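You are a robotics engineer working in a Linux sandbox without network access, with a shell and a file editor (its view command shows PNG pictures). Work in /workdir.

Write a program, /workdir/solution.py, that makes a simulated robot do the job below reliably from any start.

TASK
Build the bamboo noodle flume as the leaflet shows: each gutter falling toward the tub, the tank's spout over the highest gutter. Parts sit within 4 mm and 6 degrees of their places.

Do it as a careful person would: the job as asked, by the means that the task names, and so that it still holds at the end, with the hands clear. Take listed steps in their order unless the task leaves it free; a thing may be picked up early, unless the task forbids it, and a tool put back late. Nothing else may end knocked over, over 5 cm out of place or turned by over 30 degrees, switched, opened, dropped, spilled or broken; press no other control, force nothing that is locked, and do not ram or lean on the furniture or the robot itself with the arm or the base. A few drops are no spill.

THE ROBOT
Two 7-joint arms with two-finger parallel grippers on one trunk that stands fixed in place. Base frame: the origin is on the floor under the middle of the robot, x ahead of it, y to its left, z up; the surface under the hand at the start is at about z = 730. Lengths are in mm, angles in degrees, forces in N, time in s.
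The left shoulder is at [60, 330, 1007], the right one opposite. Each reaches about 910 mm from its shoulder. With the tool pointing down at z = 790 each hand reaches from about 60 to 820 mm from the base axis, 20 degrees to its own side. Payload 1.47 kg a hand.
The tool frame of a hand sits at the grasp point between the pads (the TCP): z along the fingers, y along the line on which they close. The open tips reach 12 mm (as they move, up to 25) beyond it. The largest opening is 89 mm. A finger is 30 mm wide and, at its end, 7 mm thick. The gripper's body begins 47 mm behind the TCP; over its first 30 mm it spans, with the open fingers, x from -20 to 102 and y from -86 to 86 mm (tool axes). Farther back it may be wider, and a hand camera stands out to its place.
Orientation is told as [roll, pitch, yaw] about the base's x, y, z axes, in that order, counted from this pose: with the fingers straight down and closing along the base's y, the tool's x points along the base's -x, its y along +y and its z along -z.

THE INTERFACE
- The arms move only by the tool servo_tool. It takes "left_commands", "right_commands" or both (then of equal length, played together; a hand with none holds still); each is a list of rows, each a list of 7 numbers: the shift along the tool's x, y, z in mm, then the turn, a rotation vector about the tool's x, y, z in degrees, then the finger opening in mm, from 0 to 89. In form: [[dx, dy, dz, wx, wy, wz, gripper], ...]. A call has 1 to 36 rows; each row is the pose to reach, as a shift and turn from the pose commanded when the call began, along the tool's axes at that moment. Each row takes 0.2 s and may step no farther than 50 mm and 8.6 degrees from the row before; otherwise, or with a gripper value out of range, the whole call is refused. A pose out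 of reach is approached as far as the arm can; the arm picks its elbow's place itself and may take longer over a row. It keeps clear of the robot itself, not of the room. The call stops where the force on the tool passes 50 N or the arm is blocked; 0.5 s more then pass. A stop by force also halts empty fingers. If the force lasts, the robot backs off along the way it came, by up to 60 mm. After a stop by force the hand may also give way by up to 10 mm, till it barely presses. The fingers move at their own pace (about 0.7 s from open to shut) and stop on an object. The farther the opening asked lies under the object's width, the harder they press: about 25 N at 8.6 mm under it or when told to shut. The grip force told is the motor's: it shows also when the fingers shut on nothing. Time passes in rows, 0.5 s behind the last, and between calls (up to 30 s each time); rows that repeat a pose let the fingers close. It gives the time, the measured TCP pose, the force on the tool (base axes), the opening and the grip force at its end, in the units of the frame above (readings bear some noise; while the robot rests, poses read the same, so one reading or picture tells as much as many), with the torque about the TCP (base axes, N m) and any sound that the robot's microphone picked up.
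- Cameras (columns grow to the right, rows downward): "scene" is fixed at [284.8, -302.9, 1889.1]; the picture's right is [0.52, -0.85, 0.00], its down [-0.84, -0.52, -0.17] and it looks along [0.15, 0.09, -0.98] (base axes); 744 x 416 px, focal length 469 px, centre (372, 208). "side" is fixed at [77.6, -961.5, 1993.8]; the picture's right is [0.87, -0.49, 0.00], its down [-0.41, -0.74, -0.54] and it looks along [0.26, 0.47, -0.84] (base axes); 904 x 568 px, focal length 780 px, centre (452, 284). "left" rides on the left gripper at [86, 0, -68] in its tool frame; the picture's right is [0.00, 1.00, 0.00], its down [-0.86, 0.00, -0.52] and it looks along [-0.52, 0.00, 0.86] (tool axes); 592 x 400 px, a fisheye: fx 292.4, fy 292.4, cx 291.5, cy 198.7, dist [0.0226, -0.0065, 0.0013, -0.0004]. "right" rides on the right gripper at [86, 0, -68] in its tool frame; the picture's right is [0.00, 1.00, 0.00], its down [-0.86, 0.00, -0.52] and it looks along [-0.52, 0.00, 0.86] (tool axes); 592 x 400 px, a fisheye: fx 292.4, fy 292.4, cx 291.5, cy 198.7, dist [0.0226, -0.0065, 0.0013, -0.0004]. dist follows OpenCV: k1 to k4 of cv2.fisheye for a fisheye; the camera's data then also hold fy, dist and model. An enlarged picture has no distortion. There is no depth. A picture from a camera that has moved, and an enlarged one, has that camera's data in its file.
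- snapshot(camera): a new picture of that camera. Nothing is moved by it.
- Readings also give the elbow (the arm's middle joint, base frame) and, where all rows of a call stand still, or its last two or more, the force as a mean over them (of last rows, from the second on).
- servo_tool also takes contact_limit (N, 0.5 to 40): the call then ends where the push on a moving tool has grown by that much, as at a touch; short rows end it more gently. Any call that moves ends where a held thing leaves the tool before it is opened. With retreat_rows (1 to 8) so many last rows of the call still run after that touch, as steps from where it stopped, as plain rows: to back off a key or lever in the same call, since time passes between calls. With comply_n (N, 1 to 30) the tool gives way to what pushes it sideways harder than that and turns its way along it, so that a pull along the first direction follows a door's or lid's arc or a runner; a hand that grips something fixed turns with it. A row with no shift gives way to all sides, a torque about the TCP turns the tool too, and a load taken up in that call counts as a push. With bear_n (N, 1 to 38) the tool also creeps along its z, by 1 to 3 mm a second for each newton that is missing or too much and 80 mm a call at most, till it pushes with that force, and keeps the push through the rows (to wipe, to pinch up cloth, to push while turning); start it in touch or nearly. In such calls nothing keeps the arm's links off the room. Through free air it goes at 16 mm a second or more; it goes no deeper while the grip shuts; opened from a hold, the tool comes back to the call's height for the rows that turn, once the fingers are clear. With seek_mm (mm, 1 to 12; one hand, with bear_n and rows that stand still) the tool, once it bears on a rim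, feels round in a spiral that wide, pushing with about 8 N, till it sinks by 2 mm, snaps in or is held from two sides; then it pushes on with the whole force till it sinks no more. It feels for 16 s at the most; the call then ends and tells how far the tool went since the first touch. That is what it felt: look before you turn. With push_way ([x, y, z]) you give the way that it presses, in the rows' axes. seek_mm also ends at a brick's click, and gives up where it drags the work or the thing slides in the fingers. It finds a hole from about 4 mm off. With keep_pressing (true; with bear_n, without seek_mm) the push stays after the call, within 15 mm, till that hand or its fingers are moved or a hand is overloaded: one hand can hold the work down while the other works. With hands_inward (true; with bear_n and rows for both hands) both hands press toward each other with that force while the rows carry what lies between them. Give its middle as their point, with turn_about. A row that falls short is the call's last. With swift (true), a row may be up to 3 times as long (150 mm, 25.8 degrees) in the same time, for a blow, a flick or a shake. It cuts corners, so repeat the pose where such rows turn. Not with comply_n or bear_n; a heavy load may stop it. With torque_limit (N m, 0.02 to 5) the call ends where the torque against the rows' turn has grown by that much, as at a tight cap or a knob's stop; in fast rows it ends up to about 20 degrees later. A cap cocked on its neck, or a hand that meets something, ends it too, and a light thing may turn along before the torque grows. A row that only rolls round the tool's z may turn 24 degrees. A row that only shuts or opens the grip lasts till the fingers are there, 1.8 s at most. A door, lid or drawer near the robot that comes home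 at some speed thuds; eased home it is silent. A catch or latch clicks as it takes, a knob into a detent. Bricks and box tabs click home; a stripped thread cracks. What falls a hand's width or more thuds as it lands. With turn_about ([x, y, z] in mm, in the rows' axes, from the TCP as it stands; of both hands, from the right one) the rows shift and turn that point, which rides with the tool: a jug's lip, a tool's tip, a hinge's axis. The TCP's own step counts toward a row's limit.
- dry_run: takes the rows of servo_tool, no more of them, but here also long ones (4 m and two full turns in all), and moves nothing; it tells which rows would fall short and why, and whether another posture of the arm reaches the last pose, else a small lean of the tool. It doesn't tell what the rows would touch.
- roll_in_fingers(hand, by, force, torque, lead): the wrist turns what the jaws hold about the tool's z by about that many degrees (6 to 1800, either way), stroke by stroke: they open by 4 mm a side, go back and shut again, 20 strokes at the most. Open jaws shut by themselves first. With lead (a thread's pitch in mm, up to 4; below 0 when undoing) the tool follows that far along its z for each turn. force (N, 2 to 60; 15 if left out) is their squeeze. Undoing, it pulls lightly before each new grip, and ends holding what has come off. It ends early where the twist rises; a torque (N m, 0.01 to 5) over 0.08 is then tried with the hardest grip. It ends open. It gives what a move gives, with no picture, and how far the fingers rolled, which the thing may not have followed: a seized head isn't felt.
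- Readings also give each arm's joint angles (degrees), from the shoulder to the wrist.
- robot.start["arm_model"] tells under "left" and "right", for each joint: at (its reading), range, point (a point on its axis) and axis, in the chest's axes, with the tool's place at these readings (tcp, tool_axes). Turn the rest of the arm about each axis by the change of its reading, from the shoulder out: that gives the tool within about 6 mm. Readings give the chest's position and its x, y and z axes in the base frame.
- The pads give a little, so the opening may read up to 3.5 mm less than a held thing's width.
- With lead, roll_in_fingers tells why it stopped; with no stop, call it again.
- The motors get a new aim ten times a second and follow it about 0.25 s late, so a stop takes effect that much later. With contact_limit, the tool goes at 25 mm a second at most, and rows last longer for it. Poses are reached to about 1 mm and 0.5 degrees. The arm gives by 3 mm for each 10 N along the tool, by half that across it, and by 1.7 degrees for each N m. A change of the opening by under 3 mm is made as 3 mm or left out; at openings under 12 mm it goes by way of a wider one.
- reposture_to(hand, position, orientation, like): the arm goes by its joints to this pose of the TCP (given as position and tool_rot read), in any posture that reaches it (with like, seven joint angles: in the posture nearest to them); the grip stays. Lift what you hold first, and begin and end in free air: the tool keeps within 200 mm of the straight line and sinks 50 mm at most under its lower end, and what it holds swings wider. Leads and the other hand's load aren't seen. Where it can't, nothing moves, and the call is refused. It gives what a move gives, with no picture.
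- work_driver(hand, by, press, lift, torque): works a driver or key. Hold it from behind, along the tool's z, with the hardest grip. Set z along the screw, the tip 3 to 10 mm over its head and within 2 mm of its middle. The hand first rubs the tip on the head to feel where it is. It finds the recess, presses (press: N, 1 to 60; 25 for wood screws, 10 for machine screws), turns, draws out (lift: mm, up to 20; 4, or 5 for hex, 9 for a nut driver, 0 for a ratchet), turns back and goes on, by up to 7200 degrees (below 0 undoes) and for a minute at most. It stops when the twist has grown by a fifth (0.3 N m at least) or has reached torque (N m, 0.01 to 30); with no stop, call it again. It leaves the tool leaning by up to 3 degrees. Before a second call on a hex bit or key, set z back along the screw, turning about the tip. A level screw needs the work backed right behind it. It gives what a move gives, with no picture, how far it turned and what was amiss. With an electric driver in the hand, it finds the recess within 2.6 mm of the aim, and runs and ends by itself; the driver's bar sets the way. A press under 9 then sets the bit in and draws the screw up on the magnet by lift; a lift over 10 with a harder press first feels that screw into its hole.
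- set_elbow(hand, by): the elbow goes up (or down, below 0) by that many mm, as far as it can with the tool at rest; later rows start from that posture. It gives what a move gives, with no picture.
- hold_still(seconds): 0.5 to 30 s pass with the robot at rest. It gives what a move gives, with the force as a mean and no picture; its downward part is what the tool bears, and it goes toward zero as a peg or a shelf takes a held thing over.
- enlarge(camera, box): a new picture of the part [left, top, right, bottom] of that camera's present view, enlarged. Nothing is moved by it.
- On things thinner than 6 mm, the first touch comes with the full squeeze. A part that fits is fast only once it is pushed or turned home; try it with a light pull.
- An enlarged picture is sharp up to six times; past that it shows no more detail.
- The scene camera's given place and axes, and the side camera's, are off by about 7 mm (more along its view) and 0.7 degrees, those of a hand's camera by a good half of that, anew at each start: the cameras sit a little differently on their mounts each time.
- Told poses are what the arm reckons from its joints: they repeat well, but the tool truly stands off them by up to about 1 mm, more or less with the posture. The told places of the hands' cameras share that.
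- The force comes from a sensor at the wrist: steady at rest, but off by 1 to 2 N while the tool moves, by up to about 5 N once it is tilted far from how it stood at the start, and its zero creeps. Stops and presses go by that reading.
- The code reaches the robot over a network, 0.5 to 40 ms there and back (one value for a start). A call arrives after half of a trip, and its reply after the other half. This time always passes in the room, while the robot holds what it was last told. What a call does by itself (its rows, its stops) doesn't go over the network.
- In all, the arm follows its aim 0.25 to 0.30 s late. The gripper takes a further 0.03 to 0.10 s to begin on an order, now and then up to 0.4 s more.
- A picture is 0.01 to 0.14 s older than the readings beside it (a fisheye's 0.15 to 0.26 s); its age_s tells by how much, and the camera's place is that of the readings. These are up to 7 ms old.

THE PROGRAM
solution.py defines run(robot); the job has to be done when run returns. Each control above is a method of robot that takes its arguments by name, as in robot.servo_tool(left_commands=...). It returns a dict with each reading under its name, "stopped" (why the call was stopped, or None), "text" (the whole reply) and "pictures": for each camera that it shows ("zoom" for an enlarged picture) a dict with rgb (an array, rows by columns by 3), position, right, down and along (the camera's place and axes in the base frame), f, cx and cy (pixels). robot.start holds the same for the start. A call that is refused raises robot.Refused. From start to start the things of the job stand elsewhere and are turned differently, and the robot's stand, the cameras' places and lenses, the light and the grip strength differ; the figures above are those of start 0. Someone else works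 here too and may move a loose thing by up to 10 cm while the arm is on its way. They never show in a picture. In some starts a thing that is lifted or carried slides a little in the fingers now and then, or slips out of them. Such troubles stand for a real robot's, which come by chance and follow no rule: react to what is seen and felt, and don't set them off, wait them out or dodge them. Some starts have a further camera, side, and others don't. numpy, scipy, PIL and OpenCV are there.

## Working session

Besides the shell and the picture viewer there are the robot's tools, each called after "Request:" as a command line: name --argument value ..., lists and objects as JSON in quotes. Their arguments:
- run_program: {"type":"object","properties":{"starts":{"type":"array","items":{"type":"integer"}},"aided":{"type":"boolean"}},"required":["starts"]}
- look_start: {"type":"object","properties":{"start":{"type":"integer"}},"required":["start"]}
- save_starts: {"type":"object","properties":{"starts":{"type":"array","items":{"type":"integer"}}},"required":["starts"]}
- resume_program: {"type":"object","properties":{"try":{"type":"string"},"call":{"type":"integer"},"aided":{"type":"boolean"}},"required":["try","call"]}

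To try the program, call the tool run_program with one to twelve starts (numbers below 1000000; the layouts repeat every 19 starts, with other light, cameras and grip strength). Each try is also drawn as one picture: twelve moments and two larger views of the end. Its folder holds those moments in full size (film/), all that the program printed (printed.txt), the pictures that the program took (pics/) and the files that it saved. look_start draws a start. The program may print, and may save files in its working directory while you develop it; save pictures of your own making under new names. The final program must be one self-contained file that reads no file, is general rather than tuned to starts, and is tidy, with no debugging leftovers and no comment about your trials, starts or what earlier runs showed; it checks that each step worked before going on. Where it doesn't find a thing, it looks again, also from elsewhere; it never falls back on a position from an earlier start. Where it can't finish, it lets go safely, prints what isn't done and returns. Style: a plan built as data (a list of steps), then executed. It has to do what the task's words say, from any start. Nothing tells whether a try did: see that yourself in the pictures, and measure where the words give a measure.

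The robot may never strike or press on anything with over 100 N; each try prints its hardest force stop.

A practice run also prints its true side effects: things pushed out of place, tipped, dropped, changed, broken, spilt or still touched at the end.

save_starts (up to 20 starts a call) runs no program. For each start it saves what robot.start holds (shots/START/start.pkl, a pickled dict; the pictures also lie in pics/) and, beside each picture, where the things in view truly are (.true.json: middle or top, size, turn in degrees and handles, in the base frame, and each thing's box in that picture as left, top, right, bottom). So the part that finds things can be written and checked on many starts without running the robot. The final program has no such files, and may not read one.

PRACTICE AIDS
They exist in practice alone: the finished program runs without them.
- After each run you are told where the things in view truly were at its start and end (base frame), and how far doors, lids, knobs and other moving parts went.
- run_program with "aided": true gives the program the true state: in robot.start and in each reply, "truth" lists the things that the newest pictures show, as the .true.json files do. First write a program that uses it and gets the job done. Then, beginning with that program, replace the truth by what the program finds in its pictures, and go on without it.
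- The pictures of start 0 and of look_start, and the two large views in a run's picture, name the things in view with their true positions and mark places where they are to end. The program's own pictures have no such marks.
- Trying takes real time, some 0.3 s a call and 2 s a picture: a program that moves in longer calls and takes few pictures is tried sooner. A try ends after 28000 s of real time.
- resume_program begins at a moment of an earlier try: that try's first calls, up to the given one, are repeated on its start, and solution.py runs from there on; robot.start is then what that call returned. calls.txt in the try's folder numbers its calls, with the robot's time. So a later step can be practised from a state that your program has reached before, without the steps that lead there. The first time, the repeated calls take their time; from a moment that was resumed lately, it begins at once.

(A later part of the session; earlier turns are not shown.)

```bash
cd /workdir && ls && ls src w && cat src/1_shapes.py
```

```text
pics
runs
shots
solution.py
src
start0
w
src:
1_shapes.py
2_vision.py
3_world.py
4_hand.py
5_job.py

w:
b_gut.py
b_post.py
b_rest.py
base.py
build.py
bundle.py
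cal0.py
cal1.py
col.py
dev.py
devtail.py
exp1.py
lg.sh
m1.png
m2.png
m3.png
meas.py
meas2.py
mo.py
mont.py
prof.py
src_v1
t1.py
t2.py
t3.py
t4.py
t5.py
t6.py
t7.py
util.py
"""Builds the bamboo noodle flume that the leaflet shows.

The hand cameras survey the table and are calibrated on the holes of the board. The parts are
then put in place one by one in the leaflet's order (see STEPS). Each part is looked at right
before it is taken, again in the fingers over its place, and once more after it has been let go.
Lengths are in mm, angles in degrees, and places in the robot's base frame unless said otherwise.
"""
import copy
import itertools
from collections import Counter, namedtuple
from functools import cached_property, lru_cache

import cv2
import numpy as np
from scipy.ndimage import gaussian_filter1d
from scipy.spatial.transform import Rotation

TABLE = 730.0
WORK_LO, WORK_HI = np.array([170.0, -1000.0]), np.array([1060.0, 620.0])
EX, EY, EZ = np.eye(3)


# ---------------------------------------------------------------------------------------------
# Geometry
# ---------------------------------------------------------------------------------------------

def turn(vector):
    return Rotation.from_rotvec(np.asarray(vector, float), degrees=True).as_matrix()


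def spin(angle):
    return turn(angle * EZ)


def unit(v):
    v = np.asarray(v, float)
    return v / (np.linalg.norm(v, axis=-1, keepdims=True) + 1e-12)


def wrap(angle):
    return (angle + 180.0) % 360.0 - 180.0


def bearing(v):
    return float(np.degrees(np.arctan2(v[1], v[0])))


def angle_between(a, b):
    return float(np.degrees(np.arccos(np.clip(unit(a) @ unit(b), -1, 1))))


def spaced(a, b, step):
    """Points from a to b, no farther apart than step."""
    a, b = np.asarray(a, float), np.asarray(b, float)
    return np.linspace(a, b, int(np.ceil(np.linalg.norm(b - a) / step)) + 1)


def lattice(lo, hi, step):
    axes = [spaced(a, b, step) for a, b in zip(lo, hi)]
    return np.stack(np.meshgrid(*axes, indexing="ij"), -1).reshape(-1, len(axes))


def box_skin(lo, hi, step):
    points = lattice(lo, hi, step)
    return points[(np.isclose(points, lo) | np.isclose(points, hi)).any(1)]


def rays(count, start=0.0, sweep=360.0):
    a = np.radians(start + sweep * (np.arange(count) + 0.5) / count)
    return np.stack([np.cos(a), np.sin(a), 0 * a], -1)


def ring(radius, z, count=12):
    return radius * rays(count) + z * EZ


class Pose:
    def __init__(self, p=(0, 0, 0), R=np.eye(3)):
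        self.p, self.R = np.array(p, float), np.array(R, float)

    def __mul__(self, other):
        return Pose(self.out(other.p), self.R @ other.R)

    def inverse(self):
        return Pose(-self.p @ self.R, self.R.T)

    def out(self, points):
        return np.asarray(points) @ self.R.T + self.p

    def into(self, points):
        return (np.asarray(points) - self.p) @ self.R

    def shifted(self, by):
        return Pose(self.p + by, self.R)

    def at_height(self, z):
        return Pose([*self.p[:2], z], self.R)

    def turned(self, R, about):
        return Pose(about + R @ (self.p - about), R @ self.R)


# ---------------------------------------------------------------------------------------------
# The things of the job
# ---------------------------------------------------------------------------------------------

class Shape:
    """A kind of thing in its own frame: the origin is under its middle, z is up.

    cloud: points of its surface; edges: rows of point, tangent and the normals of the two faces
    that meet there; cones: round walls, whose outline depends on the viewer; marks: groups of
    points that have (weight above 0) or lack (below 0) some colours, to find the thing by.
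    """

    def __init__(self, name, period=0):
        self.name, self.period = name, period       # period: the turn that repeats its looks
        self.cloud, self.edges = np.zeros((0, 3)), np.zeros((0, 4, 3))
        self.cones, self.marks = [], []

    @property
    def height(self):
        return self.cloud[:, 2].max()

    @property
    def radius(self):
        return np.hypot(*self.cloud[:, :2].T).max()

    def add_surface(self, points):
        self.cloud = np.vstack([self.cloud, points])

    def add_edge(self, *columns):
        self.edges = np.vstack([self.edges, np.stack(np.broadcast_arrays(*columns), 1)])

    def add_line(self, a, b, face, other_face, step=4):
        self.add_edge(spaced(a, b, step)[1:-1], unit(np.subtract(b, a)), face, other_face)

    def add_hole(self, x, y, z, radius):
        out = rays(int(12 + radius))
        self.add_edge(radius * out + [x, y, z], np.cross(EZ, out), EZ, EZ)

    def add_lathe(self, profile, rims=(), walls=(), frame=Pose()):
        """A body of revolution; the (radius, z) profile runs from the bottom up its outside."""
        profile = np.array(profile, float)
        slopes = unit(np.diff(profile, axis=0))
        for a, b in zip(profile, profile[1:]):
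            for r, z in spaced(a, b, 1.4):
                self.add_surface(frame.out(ring(r, z, int(4.5 * r) + 1)))
        for i in rims:
            r, z = profile[i]
            out = rays(int(14 + 1.4 * r))
            faces = [dz * out - dr * EZ for dr, dz in slopes[i - 1:i + 1]]
            self.add_edge(frame.out(r * out + z * EZ),
                          *[v @ frame.R.T for v in (np.cross(EZ, out), *faces)])
        self.cones += [(frame, *profile[i], *profile[i + 1]) for i in walls]

    def add_block(self, length, width, height):
        x, y = length / 2, width / 2
        self.add_surface(lattice([-x, -y, height], [x, y, height], 1.4))
        corners = np.array([[-x, -y, height], [x, -y, height], [x, y, height], [-x, y, height]])
        for a, b in zip(corners, np.roll(corners, -1, 0)):
            self.add_line(a, b, EZ, EZ, step=8)

    def add_mark(self, colours, weight, *points):
        self.marks.append((tuple(colours.split()), weight, np.vstack(points)))

    def outline(self, eye):
        """The edge points that face an eye, and their tangents."""
        sight = unit(eye - self.edges[:, 0])
        facing = np.einsum("nfk,nk->nf", self.edges[:, 2:], sight).max(1) > 0.12
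        points, tangents = [self.edges[facing, 0]], [self.edges[facing, 1]]
        for frame, r0, z0, r1, z1 in self.cones:
            seen_from = frame.into(eye)
            cosine = (r0 + (r1 - r0) / (z1 - z0) * (seen_from[2] - z0)) / np.hypot(*seen_from[:2])
            if abs(cosine) < 0.85:
                for side in (-1, 1):
                    out = spin(bearing(seen_from) + side * np.degrees(np.arccos(cosine)))[:, 0]
                    a, b = frame.out([r0 * out + z0 * EZ, r1 * out + z1 * EZ])
                    points.append(spaced(a, b, 3)[1:-1])
                    tangents.append(np.broadcast_to(unit(b - a), points[-1].shape))
        return np.vstack(points), np.vstack(tangents)


BOARD_TOP, HOLE_FLOOR, RECESS_FLOOR, PEG = 20.0, 7.0, 13.0, 11.0
FLUME_Y, CUP_Y = 23.1, -43.9
POST_XS = (159.0, 79.0, 19.0, -61.0, -121.0, -201.0, -275.2)       # from the tub to the tank
TUB_X, CUP_XS = 240.0, (49.0, -91.0)
GUTTER_FRAME = Pose([0, 0, 38.1], turn(4.0 * EY))                  # the trough's axis; x falls


def make_post(name, length):
    shape, cap, node = Shape(name), length - PEG, 0.62 * (length - 3)
    shape.add_lathe([(0, 0), (12, 0), (14, 3), (14, node - 2.5), (14, node + 2.5), (14, cap), (6, cap),
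                     (6, length - 3), (4, length), (0, length)], rims=(2, 3, 4, 5, 8), walls=(2, 4, 6))
    shape.add_mark("pale", 0.7, ring(7, cap + 3, 8))
    shape.add_mark("pale", -0.7, ring(22, cap + 3))
    shape.add_mark("pale green", 0.5, spaced([0, 0, 22], [0, 0, cap - 8], 8))
    shape.add_mark("pale green", -0.5, [0, 0, length + 16], [0, 0, length + 24])
    return shape


def make_gutter():
    shape, frame, half = Shape("gutter", 180), GUTTER_FRAME, 80.0
    arc = rays(44, 180, 180)[:, [2, 0, 1]]
    for x in spaced(-half, half, 1.4):
        shape.add_surface(frame.out(np.vstack([22 * arc, 18 * arc]) + x * EX))
    for x in (-40, 40):
        shape.add_lathe([(0, 0), (12, 0), (12, 15)], frame=Pose(x * EX))
    along, arc = frame.R[:, 0], arc[1::3]
    for side, (radius, facing) in itertools.product((-1, 1), ((21.7, 1), (18, -1))):
        shape.add_line(*frame.out([[x, radius * side, 0] for x in (-half, half)]), EZ, EZ)
        shape.add_edge(frame.out(radius * arc + side * half * EX), np.cross(EX, arc) @ frame.R.T,
                       side * along, facing * arc @ frame.R.T)
        shape.add_line(*frame.out([[facing * half, y * side, 0] for y in (18, 22)]), EZ, EZ, 0.8)
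    shape.add_mark("pale", 1, lattice([-72, -10, 36], [72, 10, 36], 20))
    shape.add_mark("pale", -0.6, lattice([-66, -32, 36], [66, 32, 36], 64))
    shape.add_mark("pale", -0.4, [-90, 0, 36], [90, 0, 36])
    return shape


def make_tank():
    shape = Shape("tank", 360)
    shape.add_lathe([(0, 0), (27, 0), (27, 80), (22.4, 80), (22.4, 20), (0, 20)],
                    rims=(1, 2, 3), walls=(1,))
    shape.add_lathe([(0, 0), (5, 0), (5, 29.8), (0, 29.8)], rims=(2,), walls=(1,),
                    frame=Pose([27, 0, 30.3], turn(100 * EY)))
    shape.add_mark("olive dark", 0.7, ring(14, 80))
    shape.add_mark("olive dark", -0.7, ring(34, 80))
    shape.add_mark("pale green", 0.3, ring(25, 80), ring(25, 64))
    shape.add_mark("pale green", 0.3, spaced([36, 0, 29], [54, 0, 26], 6))
    shape.add_mark("pale green", -0.3, [[46, y, 27] for y in (-14, 14)])
    return shape


def make_lid():
    shape = Shape("lid")
    shape.add_lathe([(0, 0), (19.5, 0), (21, 7), (28, 7), (28, 11.5), (26, 13), (8.7, 13), (8.7, 25),
                     (6.5, 27), (0, 27)], rims=(3, 4, 7))
    shape.add_mark("wood", 1, ring(20, 14), ring(8, 14, 4))
    shape.add_mark("wood", -1, ring(37, 14))
    return shape


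def make_vessel(name, foot, rim, height, wall, floor, inside, rims=(1, 2)):
    shape = Shape(name)
    shape.add_lathe([(0, 0), (foot, 0), (rim, height), (rim - wall, height), (foot - wall, floor),
                     (0, floor)], rims, walls=(1,))
    shape.add_mark(inside, 1, ring(rim - 11, height, 16), ring(rim / 3, height, 6))
    shape.add_mark(inside, -1, ring(rim + 8, height, 16))
    return shape


def make_cup():
    shape = make_vessel("cup", 22.2, 27.6, 55, 3, 4, "dark", rims=(1, 2, 3))
    shape.add_mark("red", 0.6, ring(26, 55), ring(25, 40))
    return shape


def make_board():
    shape = Shape("board", 360)
    shape.add_block(610, 160, BOARD_TOP)
    for x, y, radius in ([(x, FLUME_Y, 14.1) for x in POST_XS] + [(TUB_X, FLUME_Y, 47.4)]
                         + [(x, CUP_Y, 24.3) for x in CUP_XS]):
        shape.add_hole(x, y, BOARD_TOP, radius)
    shape.add_mark("wood", 0.6, lattice([-295, -70, 20], [295, 70, 20], 150))
    shape.add_mark("wood", -0.6, lattice([-280, -90, 20], [280, 90, 20], 190),
                   [[x, y, 20] for x in (-315, 315) for y in (-50, 50)])
    shape.add_mark("wood", -0.4, [[x, FLUME_Y, 20] for x in POST_XS])
    shape.add_mark("wood", 0.4, [[x, -FLUME_Y + 10, 20] for x in POST_XS])
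    return shape


def make_rack():
    shape = Shape("rack", 180)
    shape.add_block(390, 46, 20)
    inside = lattice([-188, -16, 20], [188, 16, 20], 33)
    shape.add_mark("dark", 0.6, inside)
    shape.add_mark("table", -0.4, inside)
    shape.add_mark("table", 0.4, lattice([-180, -36, 20], [180, 36, 20], 72))
    shape.add_mark("dark", 0.2, [[x, y, 20] for x in (-188, 188) for y in (-14, 14)])
    shape.add_mark("dark", -0.3, [[x, y, 20] for x in (-205, 205) for y in (-14, 14)])
    return shape


def make_carton():
    shape = Shape("carton", 180)
    shape.add_block(200, 116, 40)
    shape.add_mark("blue", 1, lattice([-92, -50, 40], [92, 50, 40], 50))
    shape.add_mark("blue", -1, box_skin([-110, -68], [110, 68], 50) @ np.eye(2, 3) + 40 * EZ)
    return shape


def make_leaflet():
    """A card that leans back along x; it is found by the pictures in its lowest row."""
    shape, face = Shape("leaflet", 360), Pose(R=turn(29.5 * EY))
    shape.add_surface(face.out(lattice([0, -212, 0], [0, 212, 305], 1.4)))
    shape.add_surface(lattice([150, -212, 250], [200, 212, 250], 1.4))

    def printed(y0, z0, y1, z1):
        return face.out(spaced([0, y0, z0], [0, y1, z1], 12))

    pictures = printed(-190, 36, -80, 36), printed(-190, 56, -80, 56), printed(-40, 25, 50, 40)
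    paper = (printed(-190, 18, -80, 18), printed(-190, 72, -80, 72), printed(-208, 30, -208, 60),
             printed(-65, 50, -40, 70), printed(0, 10, 60, 15))
    shape.add_mark("wood dark red olive green straw", 0.5, *pictures)
    shape.add_mark("table", -0.5, *pictures)
    shape.add_mark("table", 0.5, *paper)
    return shape


SHAPES = {shape.name: shape for shape in (
    make_board(), make_rack(), make_leaflet(), make_carton(),
    make_vessel("tub", 43.5, 54.7, 37.3, 4, 5, "birch"),
    make_vessel("basket", 33.7, 48.5, 43, 3, 3, "straw"),
    make_cup(), make_lid(), make_tank(), make_gutter(),
    make_post("tank post", 160), make_post("long post", 128),
    make_post("medium post", 96), make_post("short post", 64))}


class Thing:
    def __init__(self, kind, pose):
        self.kind, self.shape, self.pose = kind, SHAPES[kind], pose
        self.drawn = None
        self.seat = None                            # its pose on the board, once it is in place

    @property
    def middle(self):
        return self.pose.out(self.shape.height / 2 * EZ)

    @property
    def hull(self):
        """Enough points of its surface to bound it."""
        return self.pose.out(self.shape.cloud[::7])

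    def cells(self):
        """The cells of the relief that the thing covers, and its height in each."""
        if self.drawn is None or self.drawn[0] is not self.pose:
            points = self.pose.out(self.shape.cloud)
            points = points[np.argsort(-points[:, 2])]
            cells, first = np.unique(Relief.cell(points), return_index=True)
            self.drawn = self.pose, cells, points[first, 2].astype(np.float32)
        return self.drawn[1:]


class Relief:
    """The height of the highest thing over each spot of the table."""

    STEP, LO, SIZE = 2.0, np.array([-100.0, -1200.0]), (700, 1050)

    def __init__(self, things):
        self.top = np.full(self.SIZE[0] * self.SIZE[1], TABLE, np.float32)
        for thing in things:
            cells, heights = thing.cells()
            self.top[cells] = np.maximum(self.top[cells], heights)
        self.widened = {0: self.top}

    @classmethod
    def cell(cls, points):
        i = np.clip((points[..., :2] - cls.LO) / cls.STEP, 0, np.subtract(cls.SIZE, 1)).astype(int)
        return i[..., 0] * cls.SIZE[1] + i[..., 1]

    def under(self, points, margin=0):
        """The highest height within the margin around each point."""
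        if margin not in self.widened:
            size = 2 * int(margin / self.STEP) + 1
            disc = cv2.getStructuringElement(cv2.MORPH_ELLIPSE, (size, size))
            self.widened[margin] = cv2.dilate(self.top.reshape(self.SIZE), disc).ravel()
        return self.widened[margin][self.cell(points)]

    def hides(self, points, eye):
        lengths = np.arange(2.0, 330.0, 3.0)[:, None, None]
        on_the_way = points + lengths * unit(eye - points)
        near = lengths[..., 0] < np.linalg.norm(eye - points, axis=1)
        return (near & (self.under(on_the_way) > on_the_way[..., 2] + 1)).any(0)


# ---------------------------------------------------------------------------------------------
# The gripper, in the tool's frame
# ---------------------------------------------------------------------------------------------

def tip_length(gap):
    return float(np.interp(gap, [0, 28, 45, 60, 89], [24.5, 24, 22.3, 20, 12]))


@lru_cache(maxsize=None)
def finger_parts(gap):
    """Points on the pads, the fingers' backs and the links that carry them."""
    tip, y = tip_length(gap), gap / 2
    elbow = np.array([np.interp(gap, [5, 28, 60, 89], v)
                      for v in ([0, 0, 0, 0], [55, 65, 77, 86], [-41, -47, -57, -70])])
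    knuckle = np.array([0, y + 15, tip - 44])
    one_side = (box_skin([-15, y, tip - 38], [15, y + 7, tip], 7.5),
                box_skin([-9, y + 7, tip - 48], [9, y + 15, tip - 8], 9),
                np.vstack([spaced(a + x * EX, b + x * EX, 7) for x in (-1, 0, 1) for a, b, x in (
                    (knuckle, elbow, 8 * x), (elbow, np.array([0, 45, -95]), 8 * x),
                    (knuckle - 12 * EY, np.array([0, 20, -65]), 14 * x))]))
    return [part * [1, side, 1] for side in (-1, 1) for part in one_side]


GRIPPER_BODY = np.vstack([
    box_skin([-22, -53, -78], [30, 53, -48], 11), box_skin([-38, -53, -160], [38, 53, -78], 14),
    box_skin([72, -15, -102], [110, 15, -62], 10), box_skin([37, -15, -130], [85, 15, -102], 14),
    box_skin([-57, -25, -124], [-30, 25, -78], 14),
    *[ring(46, z, 16) for z in range(-290, -150, 20)]])
```

```bash
cd /workdir && cat src/2_vision.py src/3_world.py
```

```text
# ---------------------------------------------------------------------------------------------
# Seeing
# ---------------------------------------------------------------------------------------------

# Colours as logarithms relative to the table top: (brightness, red - green, green - blue),
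# then the spread of each.
COLOURS = {
    "table": ((-0.15, 0.00, -0.01), (0.40, 0.03, 0.055)),
    "wood": ((-0.55, 0.35, 0.29), (0.30, 0.06, 0.06)),
    "pale": ((-0.30, 0.03, 0.26), (0.25, 0.035, 0.07)),
    "green": ((-1.00, -0.20, 0.62), (0.35, 0.09, 0.20)),
    "olive": ((-1.55, 0.06, 0.33), (0.40, 0.05, 0.10)),
    "dark": ((-2.00, 0.10, 0.02), (0.60, 0.13, 0.12)),
    "red": ((-1.30, 0.80, 0.10), (0.50, 0.22, 0.10)),
    "straw": ((-0.85, 0.25, 0.52), (0.30, 0.05, 0.08)),
    "birch": ((-0.25, 0.13, 0.20), (0.25, 0.035, 0.05)),
    "blue": ((-0.70, -0.30, -0.45), (0.50, 0.18, 0.20)),
}


class View:
    """A picture of a hand camera, whole or enlarged. The mount, which all views of that camera
    share, corrects the place that the picture tells."""

    def __init__(self, picture, tool, gap, mount):
        self.picture, self.tool, self.mount = picture, tool, mount
        self.told = Pose(picture["position"],
                         np.transpose([picture[k] for k in ("right", "down", "along")]))
        self.rgb = cv2.GaussianBlur(np.asarray(picture["rgb"], np.float32), (0, 0), 0.8)
        light = cv2.GaussianBlur(self.rgb.mean(2), (0, 0), 6)[..., None] + 40
        self.slopes = [cv2.Sobel(self.rgb, -1, *d, ksize=3) / (8 * light) for d in ((1, 0), (0, 1))]
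        rows, columns = np.indices(self.rgb.shape[:2])
        right, down = (columns - picture["cx"]) / picture["f"], (rows - picture["cy"]) / picture["f"]
        self.free = np.pad(np.ones(np.subtract(rows.shape, 12), bool), 6)
        if "dist" in picture:                       # the gripper's body fills the lowest rows
            self.free &= (down < 0.555) & (np.hypot(right, down) < 1.09)
        else:
            self.free &= down < 0.64
        self.free = self.without(*[tool.out(p) for p in finger_parts(round(gap))]).free

    @property
    def camera(self):
        return self.told * Pose(self.mount[:3], turn(self.mount[3:]))

    def project(self, points):
        q, pic = self.camera.into(points), self.picture
        centre = [pic["cx"] - 0.5, pic["cy"] - 0.5]
        if "dist" not in pic:
            return q[..., :2] / q[..., 2:].clip(5) * pic["f"] + centre
        r = np.hypot(q[..., 0], q[..., 1]) + 1e-9
        a = np.arctan2(r, q[..., 2])
        stretch = a * np.polyval([*pic["dist"][::-1], 1.0], a * a) / r
        return q[..., :2] * stretch[..., None] * [pic["f"], pic["fy"]] + centre

    def without(self, *bodies):
        """The same view with what these clouds of points cover left out."""
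        covered = np.zeros(self.free.shape, np.uint8)
        for points in bodies:
            hull = cv2.convexHull(np.rint(self.project(points)).astype(np.int32))
            cv2.fillConvexPoly(covered, hull, 1)
        view, rim = copy.copy(self), 2 * int(2 + self.picture["f"] / 200) + 1
        view.free = self.free & (cv2.dilate(covered, np.ones((rim, rim), np.uint8)) == 0)
        return view

    def pixels(self, points):
        """The flat pixel index of each point, and whether the picture shows that pixel."""
        height, width = self.free.shape
        u, v = np.moveaxis(np.rint(self.project(points)).astype(int), -1, 0)
        index = v.clip(0, height - 1) * width + u.clip(0, width - 1)
        return index, self.free.ravel()[index]

    @cached_property
    def colours(self):
        """For each pixel, the likelihood of each of the COLOURS."""
        logs = np.log(self.rgb + 10).reshape(-1, 3)
        tints = logs @ np.array([[1 / 3, 1, 0], [1 / 3, -1, 1], [1 / 3, 0, -1]], np.float32)
        index, shown = self.pixels(lattice([250, -900, TABLE], [950, 500, TABLE], 10))
        top = tints[np.unique(index[shown])]
        if len(top) < 100:
            top = tints[self.free.ravel()]
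        top = top[top[:, 0] > np.percentile(top[:, 0], 90) - 0.5]
        white = np.array([np.median(top[:, 0]), 0.02, 0.10])
        for width in (0.16, 0.08, 0.05):
            near = np.linalg.norm(top[:, 1:] - white[1:], axis=1) < width
            white = np.median(top[near], 0) if near.sum() > 20 else white
        tints -= white.astype(np.float32)
        odds = np.stack([np.exp(-0.5 * (((tints - mean) / spread) ** 2).sum(1)) / np.prod(spread)
                         for mean, spread in np.float32(list(COLOURS.values()))], -1)
        return odds / (odds.sum(1, keepdims=True) + 1.0)


class Field:
    """The colours that several views see on level planes over a patch of the table."""

    STEP, LAYER, PAD = 4.0, 8.0, 82

    def __init__(self, views, lo, hi):
        self.views, self.lo = views, np.asarray(lo, float)
        axes = [np.arange(a, b, self.STEP) for a, b in zip(lo, hi)]
        self.spots = np.stack(np.meshgrid(*axes, indexing="ij"), -1)
        self.layers, self.planes = {}, {}

    def layer(self, level):
        if level not in self.layers:
            points = np.insert(self.spots, 2, TABLE + level * self.LAYER, -1)
            total = np.zeros((*points.shape[:2], len(COLOURS)), np.float32)
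            weights = np.full(points.shape[:2], 1e-9, np.float32)
            for view in self.views:
                distance = np.linalg.norm(points - view.camera.p, axis=-1)
                near = distance < 700
                index, shown = view.pixels(points[near])
                weight = np.float32(shown * (300 / distance[near].clip(200)) ** 4)
                total[near] += view.colours[index] * weight[:, None]
                weights[near] += weight
            self.layers[level] = total / weights[..., None]
        return self.layers[level]

    def plane(self, colours, z):
        key = colours, round(z / self.LAYER)
        if key not in self.planes:
            channels = [list(COLOURS).index(c) for c in colours]
            self.planes[key] = np.pad(self.layer(key[1])[..., channels].sum(-1), self.PAD)
        return self.planes[key]

    def score(self, shape, stance):
        """For each spot, how well the shape's marks match if it stands there in that stance."""
        rows, columns = self.spots.shape[:2]
        total = np.zeros((rows, columns), np.float32)
        for colours, weight, points in shape.marks:
            for x, y, z in stance.out(points):
                i, j = self.PAD + round(x / self.STEP), self.PAD + round(y / self.STEP)
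                total += weight / len(points) * self.plane(colours, z)[i:i + rows, j:j + columns]
        return total

    def search(self, kind, stances, count):
        """The best few poses for a thing of that kind, as (score, pose), the best first."""
        shape = SHAPES[kind]
        best = np.full(self.spots.shape[:2], -np.inf, np.float32)
        which = np.zeros(best.shape, int)
        for k, stance in enumerate(stances):
            score = self.score(shape, stance)
            which[score > best] = k
            best = np.maximum(best, score)
        found = []
        for _ in range(count):
            at = np.unravel_index(best.argmax(), best.shape)
            found.append((best[at], stances[which[at]].shifted([*self.spots[at], TABLE])))
            best[np.linalg.norm(self.spots - self.spots[at], axis=-1) < 24] = -np.inf
        return found


def upright_stances(shape):
    step = np.clip(np.degrees(8 / shape.radius), 2, 10)
    return [Pose(R=spin(a)) for a in np.arange(0, shape.period or 1, step)]


class Trace:
    """How strong an edge a view shows at each offset across each point of a thing's outline."""

    def __init__(self, view, thing, relief, reach):
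        eye, pose = view.camera.p, thing.pose
        points, tangents = thing.shape.outline(pose.into(eye))
        points, tangents = pose.out(points), tangents @ pose.R.T
        keep = view.pixels(points)[1] & (np.linalg.norm(points - eye, axis=1) < 560)
        keep &= np.linalg.norm(np.cross(unit(points - eye), tangents), axis=1) > 0.2
        keep[keep] = ~relief.hides(points[keep], eye)
        self.points, tangents = points[keep], tangents[keep]
        self.across = unit(np.cross(self.points - eye, tangents))
        self.offsets = np.linspace(-reach, reach, 49)
        self.response, self.sigma = np.zeros((0, 49)), np.zeros(0)
        if keep.any():
            at = view.project(self.points)
            normal = unit(view.project(self.points + tangents) - at)[:, ::-1] * [1, -1]
            scale = ((view.project(self.points + self.across) - at) * normal).sum(1)
            where = np.float32(at[:, None] + (normal * scale[:, None])[:, None] * self.offsets[:, None])
            change = sum(cv2.remap(slope, where, None, cv2.INTER_CUBIC) * normal[:, k, None, None]
                         for k, slope in enumerate(view.slopes))
            grey = change.mean(-1, keepdims=True)
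            self.response = np.linalg.norm(grey + 2.5 * (change - grey), axis=-1)
            self.sigma = np.hypot(0.15, 0.3 / scale)

    def rates(self, about):
        """How far each point moves across the outline for a shift (mm) and a turn (degrees)."""
        return np.hstack([self.across, np.radians(np.cross(self.points - about, self.across))])

    def edges(self, expected, width):
        """The offset of the edge near the expected one at each point, and the weight it merits."""
        r, step = self.response, self.offsets[1] - self.offsets[0]
        width = np.maximum(width, 3 * self.sigma)[:, None]
        peak = (r[:, 1:-1] >= r[:, :-2]) & (r[:, 1:-1] > r[:, 2:])
        miss = (self.offsets[1:-1] - np.reshape(expected, (-1, 1))) / width
        merit = peak * r[:, 1:-1] * np.exp(-0.5 * miss ** 2)
        k, rows = merit.argmax(1) + 1, np.arange(len(r))
        before, at, after = r[rows, k - 1], r[rows, k], r[rows, k + 1]
        fraction = np.clip(0.5 * (before - after) / (before - 2 * at + after - 1e-9), -0.5, 0.5)
        return self.offsets[k] + step * fraction, np.clip(merit.max(1) / 0.04 - 0.3, 0, 1)


def best_motion(traces, rates):
    """Tries motions with each component in -1..1; returns that which lays most points on edges."""
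    response = np.vstack([t.response for t in traces])
    response = response / (response + 0.05)
    offsets, rng = traces[0].offsets, np.random.default_rng(0)
    rows, leaders = np.arange(len(response)), np.zeros((1, rates.shape[1]))
    for spread, blur in ((1, 2.5), (0.35, 1.5), (0.12, 0.7), (0.04, 0.5)):
        smooth = gaussian_filter1d(response, blur, axis=1)
        smooth[:, [0, -1]] = 0
        trials = leaders[rng.integers(len(leaders), size=900)]
        trials = np.vstack([leaders, trials + rng.uniform(-spread, spread, trials.shape)])
        k = np.rint((trials @ rates.T - offsets[0]) / (offsets[1] - offsets[0])).astype(int)
        leaders = trials[np.argsort(-smooth[rows, k.clip(0, len(offsets) - 1)].sum(1))[:10]]
    return leaders[0]


def robust_solve(rates, offsets, weights, sigma, start, stiffness):
    """Least squares that gives little weight to far-off offsets and is drawn lightly to zero."""
    x = start
    for _ in range(6):
        w = weights / sigma ** 2 / (1 + ((rates @ x - offsets) / (2 * sigma)) ** 2)
        x = np.linalg.solve(rates.T * w @ rates + np.diag(stiffness + 0 * x), rates.T @ (w * offsets))
    return x


def motions(shifts=(), turns=()):
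    """The ways that a fit may move a thing: shifts (mm) and turns (degrees) at their largest."""
    return np.array([[*v, 0, 0, 0] for v in shifts] + [[0, 0, 0, *v] for v in turns], float)


def sliding(shape, reach=7.0):
    """The motions of a thing that stands on the table."""
    swing = min(10.0, np.degrees(reach / shape.radius))
    return motions([reach * EX, reach * EY], [swing * EZ] if shape.period else [])


def fit(thing, views, relief, ways, reach=10.0, about=None):
    """Moves the thing so that its outline lies on the pictures' edges.

    Returns the share of the outline that then has an edge (0 if too little of it is in sight).
    """
    about = thing.middle if about is None else about
    for stage, width in enumerate((1.2, 0.7, 0.5)):
        traces = [Trace(view, thing, relief, 3.5 if stage else reach) for view in views]
        traces = [t for t in traces if len(t.points)]
        if sum(len(t.points) for t in traces) < 14:
            return 0.0
        parts = [t.rates(about) @ ways.T for t in traces]
        rates, sigma = np.vstack(parts), np.concatenate([t.sigma for t in traces])
        x = np.zeros(len(ways)) if stage else best_motion(traces, rates)
        offsets, weights = np.hstack([t.edges(part @ x, width) for t, part in zip(traces, parts)])
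        x = robust_solve(rates, offsets, weights, sigma, x, 4.0)
        thing.pose = thing.pose.turned(turn(x @ ways[:, 3:]), about).shifted(x @ ways[:, :3])
    on_edge = weights * (np.abs(rates @ x - offsets) < 0.3 + 2.5 * sigma)
    return float(np.average(on_edge, weights=1 / sigma))


def best_fit(kind, starts, views, relief, ways, reach=6.0, about=None):
    """Fits a thing from each of several poses; returns the best quality and the thing for it."""
    things = [Thing(kind, start) for start in starts]
    qualities = [fit(thing, views, relief, ways, reach, about) for thing in things]
    return max(qualities), things[np.argmax(qualities)]


def calibrate(board, views, mounts, relief):
    """Finds the cameras' mounts together with the board's pose from the board's outline."""
    ways = motions([EX, EY], [EZ])
    for stage, width in enumerate((1.5, 1.2, 0.7, 0.5)):
        blocks, found, sigmas = [], [], []
        for view in views:
            trace = Trace(view, board, relief, 16.0 if stage == 0 else 4.0)
            if len(trace.points) < 80:
                continue
            expected = 0.0
            if stage == 0:
                loose = trace.rates(trace.points.mean(0)) @ motions(9 * np.eye(3), [EZ]).T
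                expected = loose @ best_motion([trace], loose)
            by_mount = -trace.rates(view.camera.p) @ np.kron(np.eye(2), view.camera.R)
            blocks.append(np.hstack([trace.rates(board.middle) @ ways.T]
                                    + [by_mount * (view.mount is m) for m in mounts]))
            found.append(trace.edges(expected, width))
            sigmas.append(trace.sigma * (3 if stage == 0 else 1))
        if not blocks:
            return
        rates, (offsets, weights) = np.vstack(blocks), np.hstack(found)
        stiffness = np.array([0.01] * 3 + [1, 1, 1, 30, 30, 30] * len(mounts))
        x = np.linalg.solve(rates.T * weights @ rates + np.diag(stiffness), rates.T @ (weights * offsets))
        x = robust_solve(rates, offsets, weights, np.concatenate(sigmas), x, stiffness)
        board.pose = board.pose.turned(spin(x[2]), board.middle).shifted([x[0], x[1], 0])
        for mount, change in zip(mounts, x[3:].reshape(-1, 6)):
            mount += change


def presence(thing, view, relief):
    """The share of the thing's own colours that shows at its place; None if that is out of sight."""
    shares = []
    for colours, weight, points in thing.shape.marks:
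        if weight > 0 and "table" not in colours:
            points = thing.pose.out(points)
            index, shown = view.pixels(points)
            shown &= np.linalg.norm(points - view.camera.p, axis=1) < 480
            shown &= unit(view.camera.p - points)[:, 2] > 0.6
            shown &= ~relief.hides(points, view.camera.p)
            if shown.mean() < 0.7:
                return None
            channels = [list(COLOURS).index(c) for c in colours]
            shares.append(view.colours[index[shown]][:, channels].sum(1).mean())
    return max(shares)


# ---------------------------------------------------------------------------------------------
# What is where
# ---------------------------------------------------------------------------------------------

POSTS = ("tank post", "long post", "medium post", "short post")
FITTINGS = ("board", "rack", "leaflet", "carton")
STOCK = Counter({**dict.fromkeys(SHAPES, 1), "cup": 2, "gutter": 3, **dict.fromkeys(POSTS[1:], 2)})


class World:
    def __init__(self):
        self.things = []
        self.footholds = []                         # spots where parts were seen to stand

    @property
    def board(self):
        return next((t for t in self.things if t.kind == "board"), None)

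    def relief(self, *without):
        return Relief([t for t in self.things if t not in without])

    def loose(self, kind=None):
        return [t for t in self.things
                if t.seat is None and t.kind not in FITTINGS and kind in (None, t.kind)]

    def missing(self):
        return STOCK - Counter(t.kind for t in self.things)

    def set_board(self, pose):
        self.board.pose = pose
        for thing in self.things:
            if thing.seat is not None:
                thing.pose = pose * thing.seat

    def is_over_board(self, thing):
        return Relief([self.board]).under(thing.hull).max() > TABLE

    def is_taken(self, thing):
        """Whether known things fill the room that this one would need."""
        cells, heights = thing.cells()
        others = Relief([t for t in self.things if t.kind != "rack" or thing.kind not in POSTS])
        level = BOARD_TOP + 1 if thing.kind in POSTS else 1
        return np.mean(others.top[cells] > TABLE + level) > 0.3

    def supports(self, kind, pose):
        """The heights that a thing of that kind may stand at, at the place of this pose."""
        if kind in FITTINGS or Relief([t for t in self.things if t.kind in FITTINGS]).under(pose.p, 8) <= TABLE:
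            return [TABLE]
        return [TABLE, TABLE + BOARD_TOP] + [TABLE + HOLE_FLOOR] * (kind in POSTS)

    def examine(self, kind, pose, views, relief):
        """Fits a thing of that kind near a rough pose; returns the fit's quality and the thing."""
        shape = SHAPES[kind]
        if not len(shape.edges):
            return 0.6, Thing(kind, pose)
        views = sorted(views, key=lambda v: np.linalg.norm((v.camera.p - pose.p)[:2]))[:7]
        starts = [pose.at_height(z) for z in self.supports(kind, pose)]
        if kind == "gutter":
            starts += [start.turned(spin(180), start.p) for start in starts]
        return best_fit(kind, starts, views, relief, sliding(shape), 10)

    def discover(self, views, lo=WORK_LO, hi=WORK_HI, kinds=tuple(SHAPES)):
        """Adds those missing things that the views show in a patch of the table."""
        field = Field(views, np.maximum(lo, WORK_LO), np.minimum(hi, WORK_HI))
        for group in [(k,) for k in kinds if k not in POSTS] + [[k for k in kinds if k in POSTS]]:
            relief, candidates = self.relief(), []
            for kind in group:
                wanted = self.missing()[kind]
                if not wanted:
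                    continue
                spare = 5 if kind in POSTS else 0 if kind in FITTINGS else 2
                for score, pose in field.search(kind, upright_stances(SHAPES[kind]), wanted + spare):
                    if score > 0.4:
                        quality, thing = self.examine(kind, pose, views, relief)
                        if score * quality > (0.2 if kind in FITTINGS else 0.38):
                            candidates.append((quality + 0.3 * score, thing))
            for merit, thing in sorted(candidates, key=lambda candidate: -candidate[0]):
                if self.missing()[thing.kind] and (thing.kind in FITTINGS or not self.is_taken(thing)):
                    self.things.append(thing)
                    note("found", thing, merit)  # DEV
                    if thing.kind not in FITTINGS:
                        self.footholds.append(thing.pose.p[:2])

    def forget_absent(self, view):
        """Drops the loose parts that a view doesn't show at their places; returns them."""
        absent = []
        for thing in self.loose():
            if np.linalg.norm(thing.middle - view.camera.p) < 480:
                share = presence(thing, view, self.relief(thing))
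                if share is not None and share < 0.4:
                    note("absent", thing, share)  # DEV
                    absent.append(thing)
        self.things = [t for t in self.things if t not in absent]
        return absent

    def resting_places(self, thing):
        """Free poses for a thing, between the spots where parts have stood; central ones first."""
        hull, relief = cv2.convexHull(np.float32(self.footholds)), self.relief(thing)
        spots = [p for p in lattice(WORK_LO, WORK_HI, 20) if cv2.pointPolygonTest(hull, tuple(p), True) > 5]
        used = []
        for spot in sorted(spots, key=lambda p: np.linalg.norm(p - [450, 0])):
            if all(np.linalg.norm(spot - other) > 55 for other in used):
                for angle in range(0, 360, 90) if thing.shape.period else (0,):
                    pose = Pose([*spot, TABLE], spin(angle))
                    if relief.under(pose.out(thing.shape.cloud[::11]), 20).max() <= TABLE:
                        used.append(spot)
                        yield pose
```

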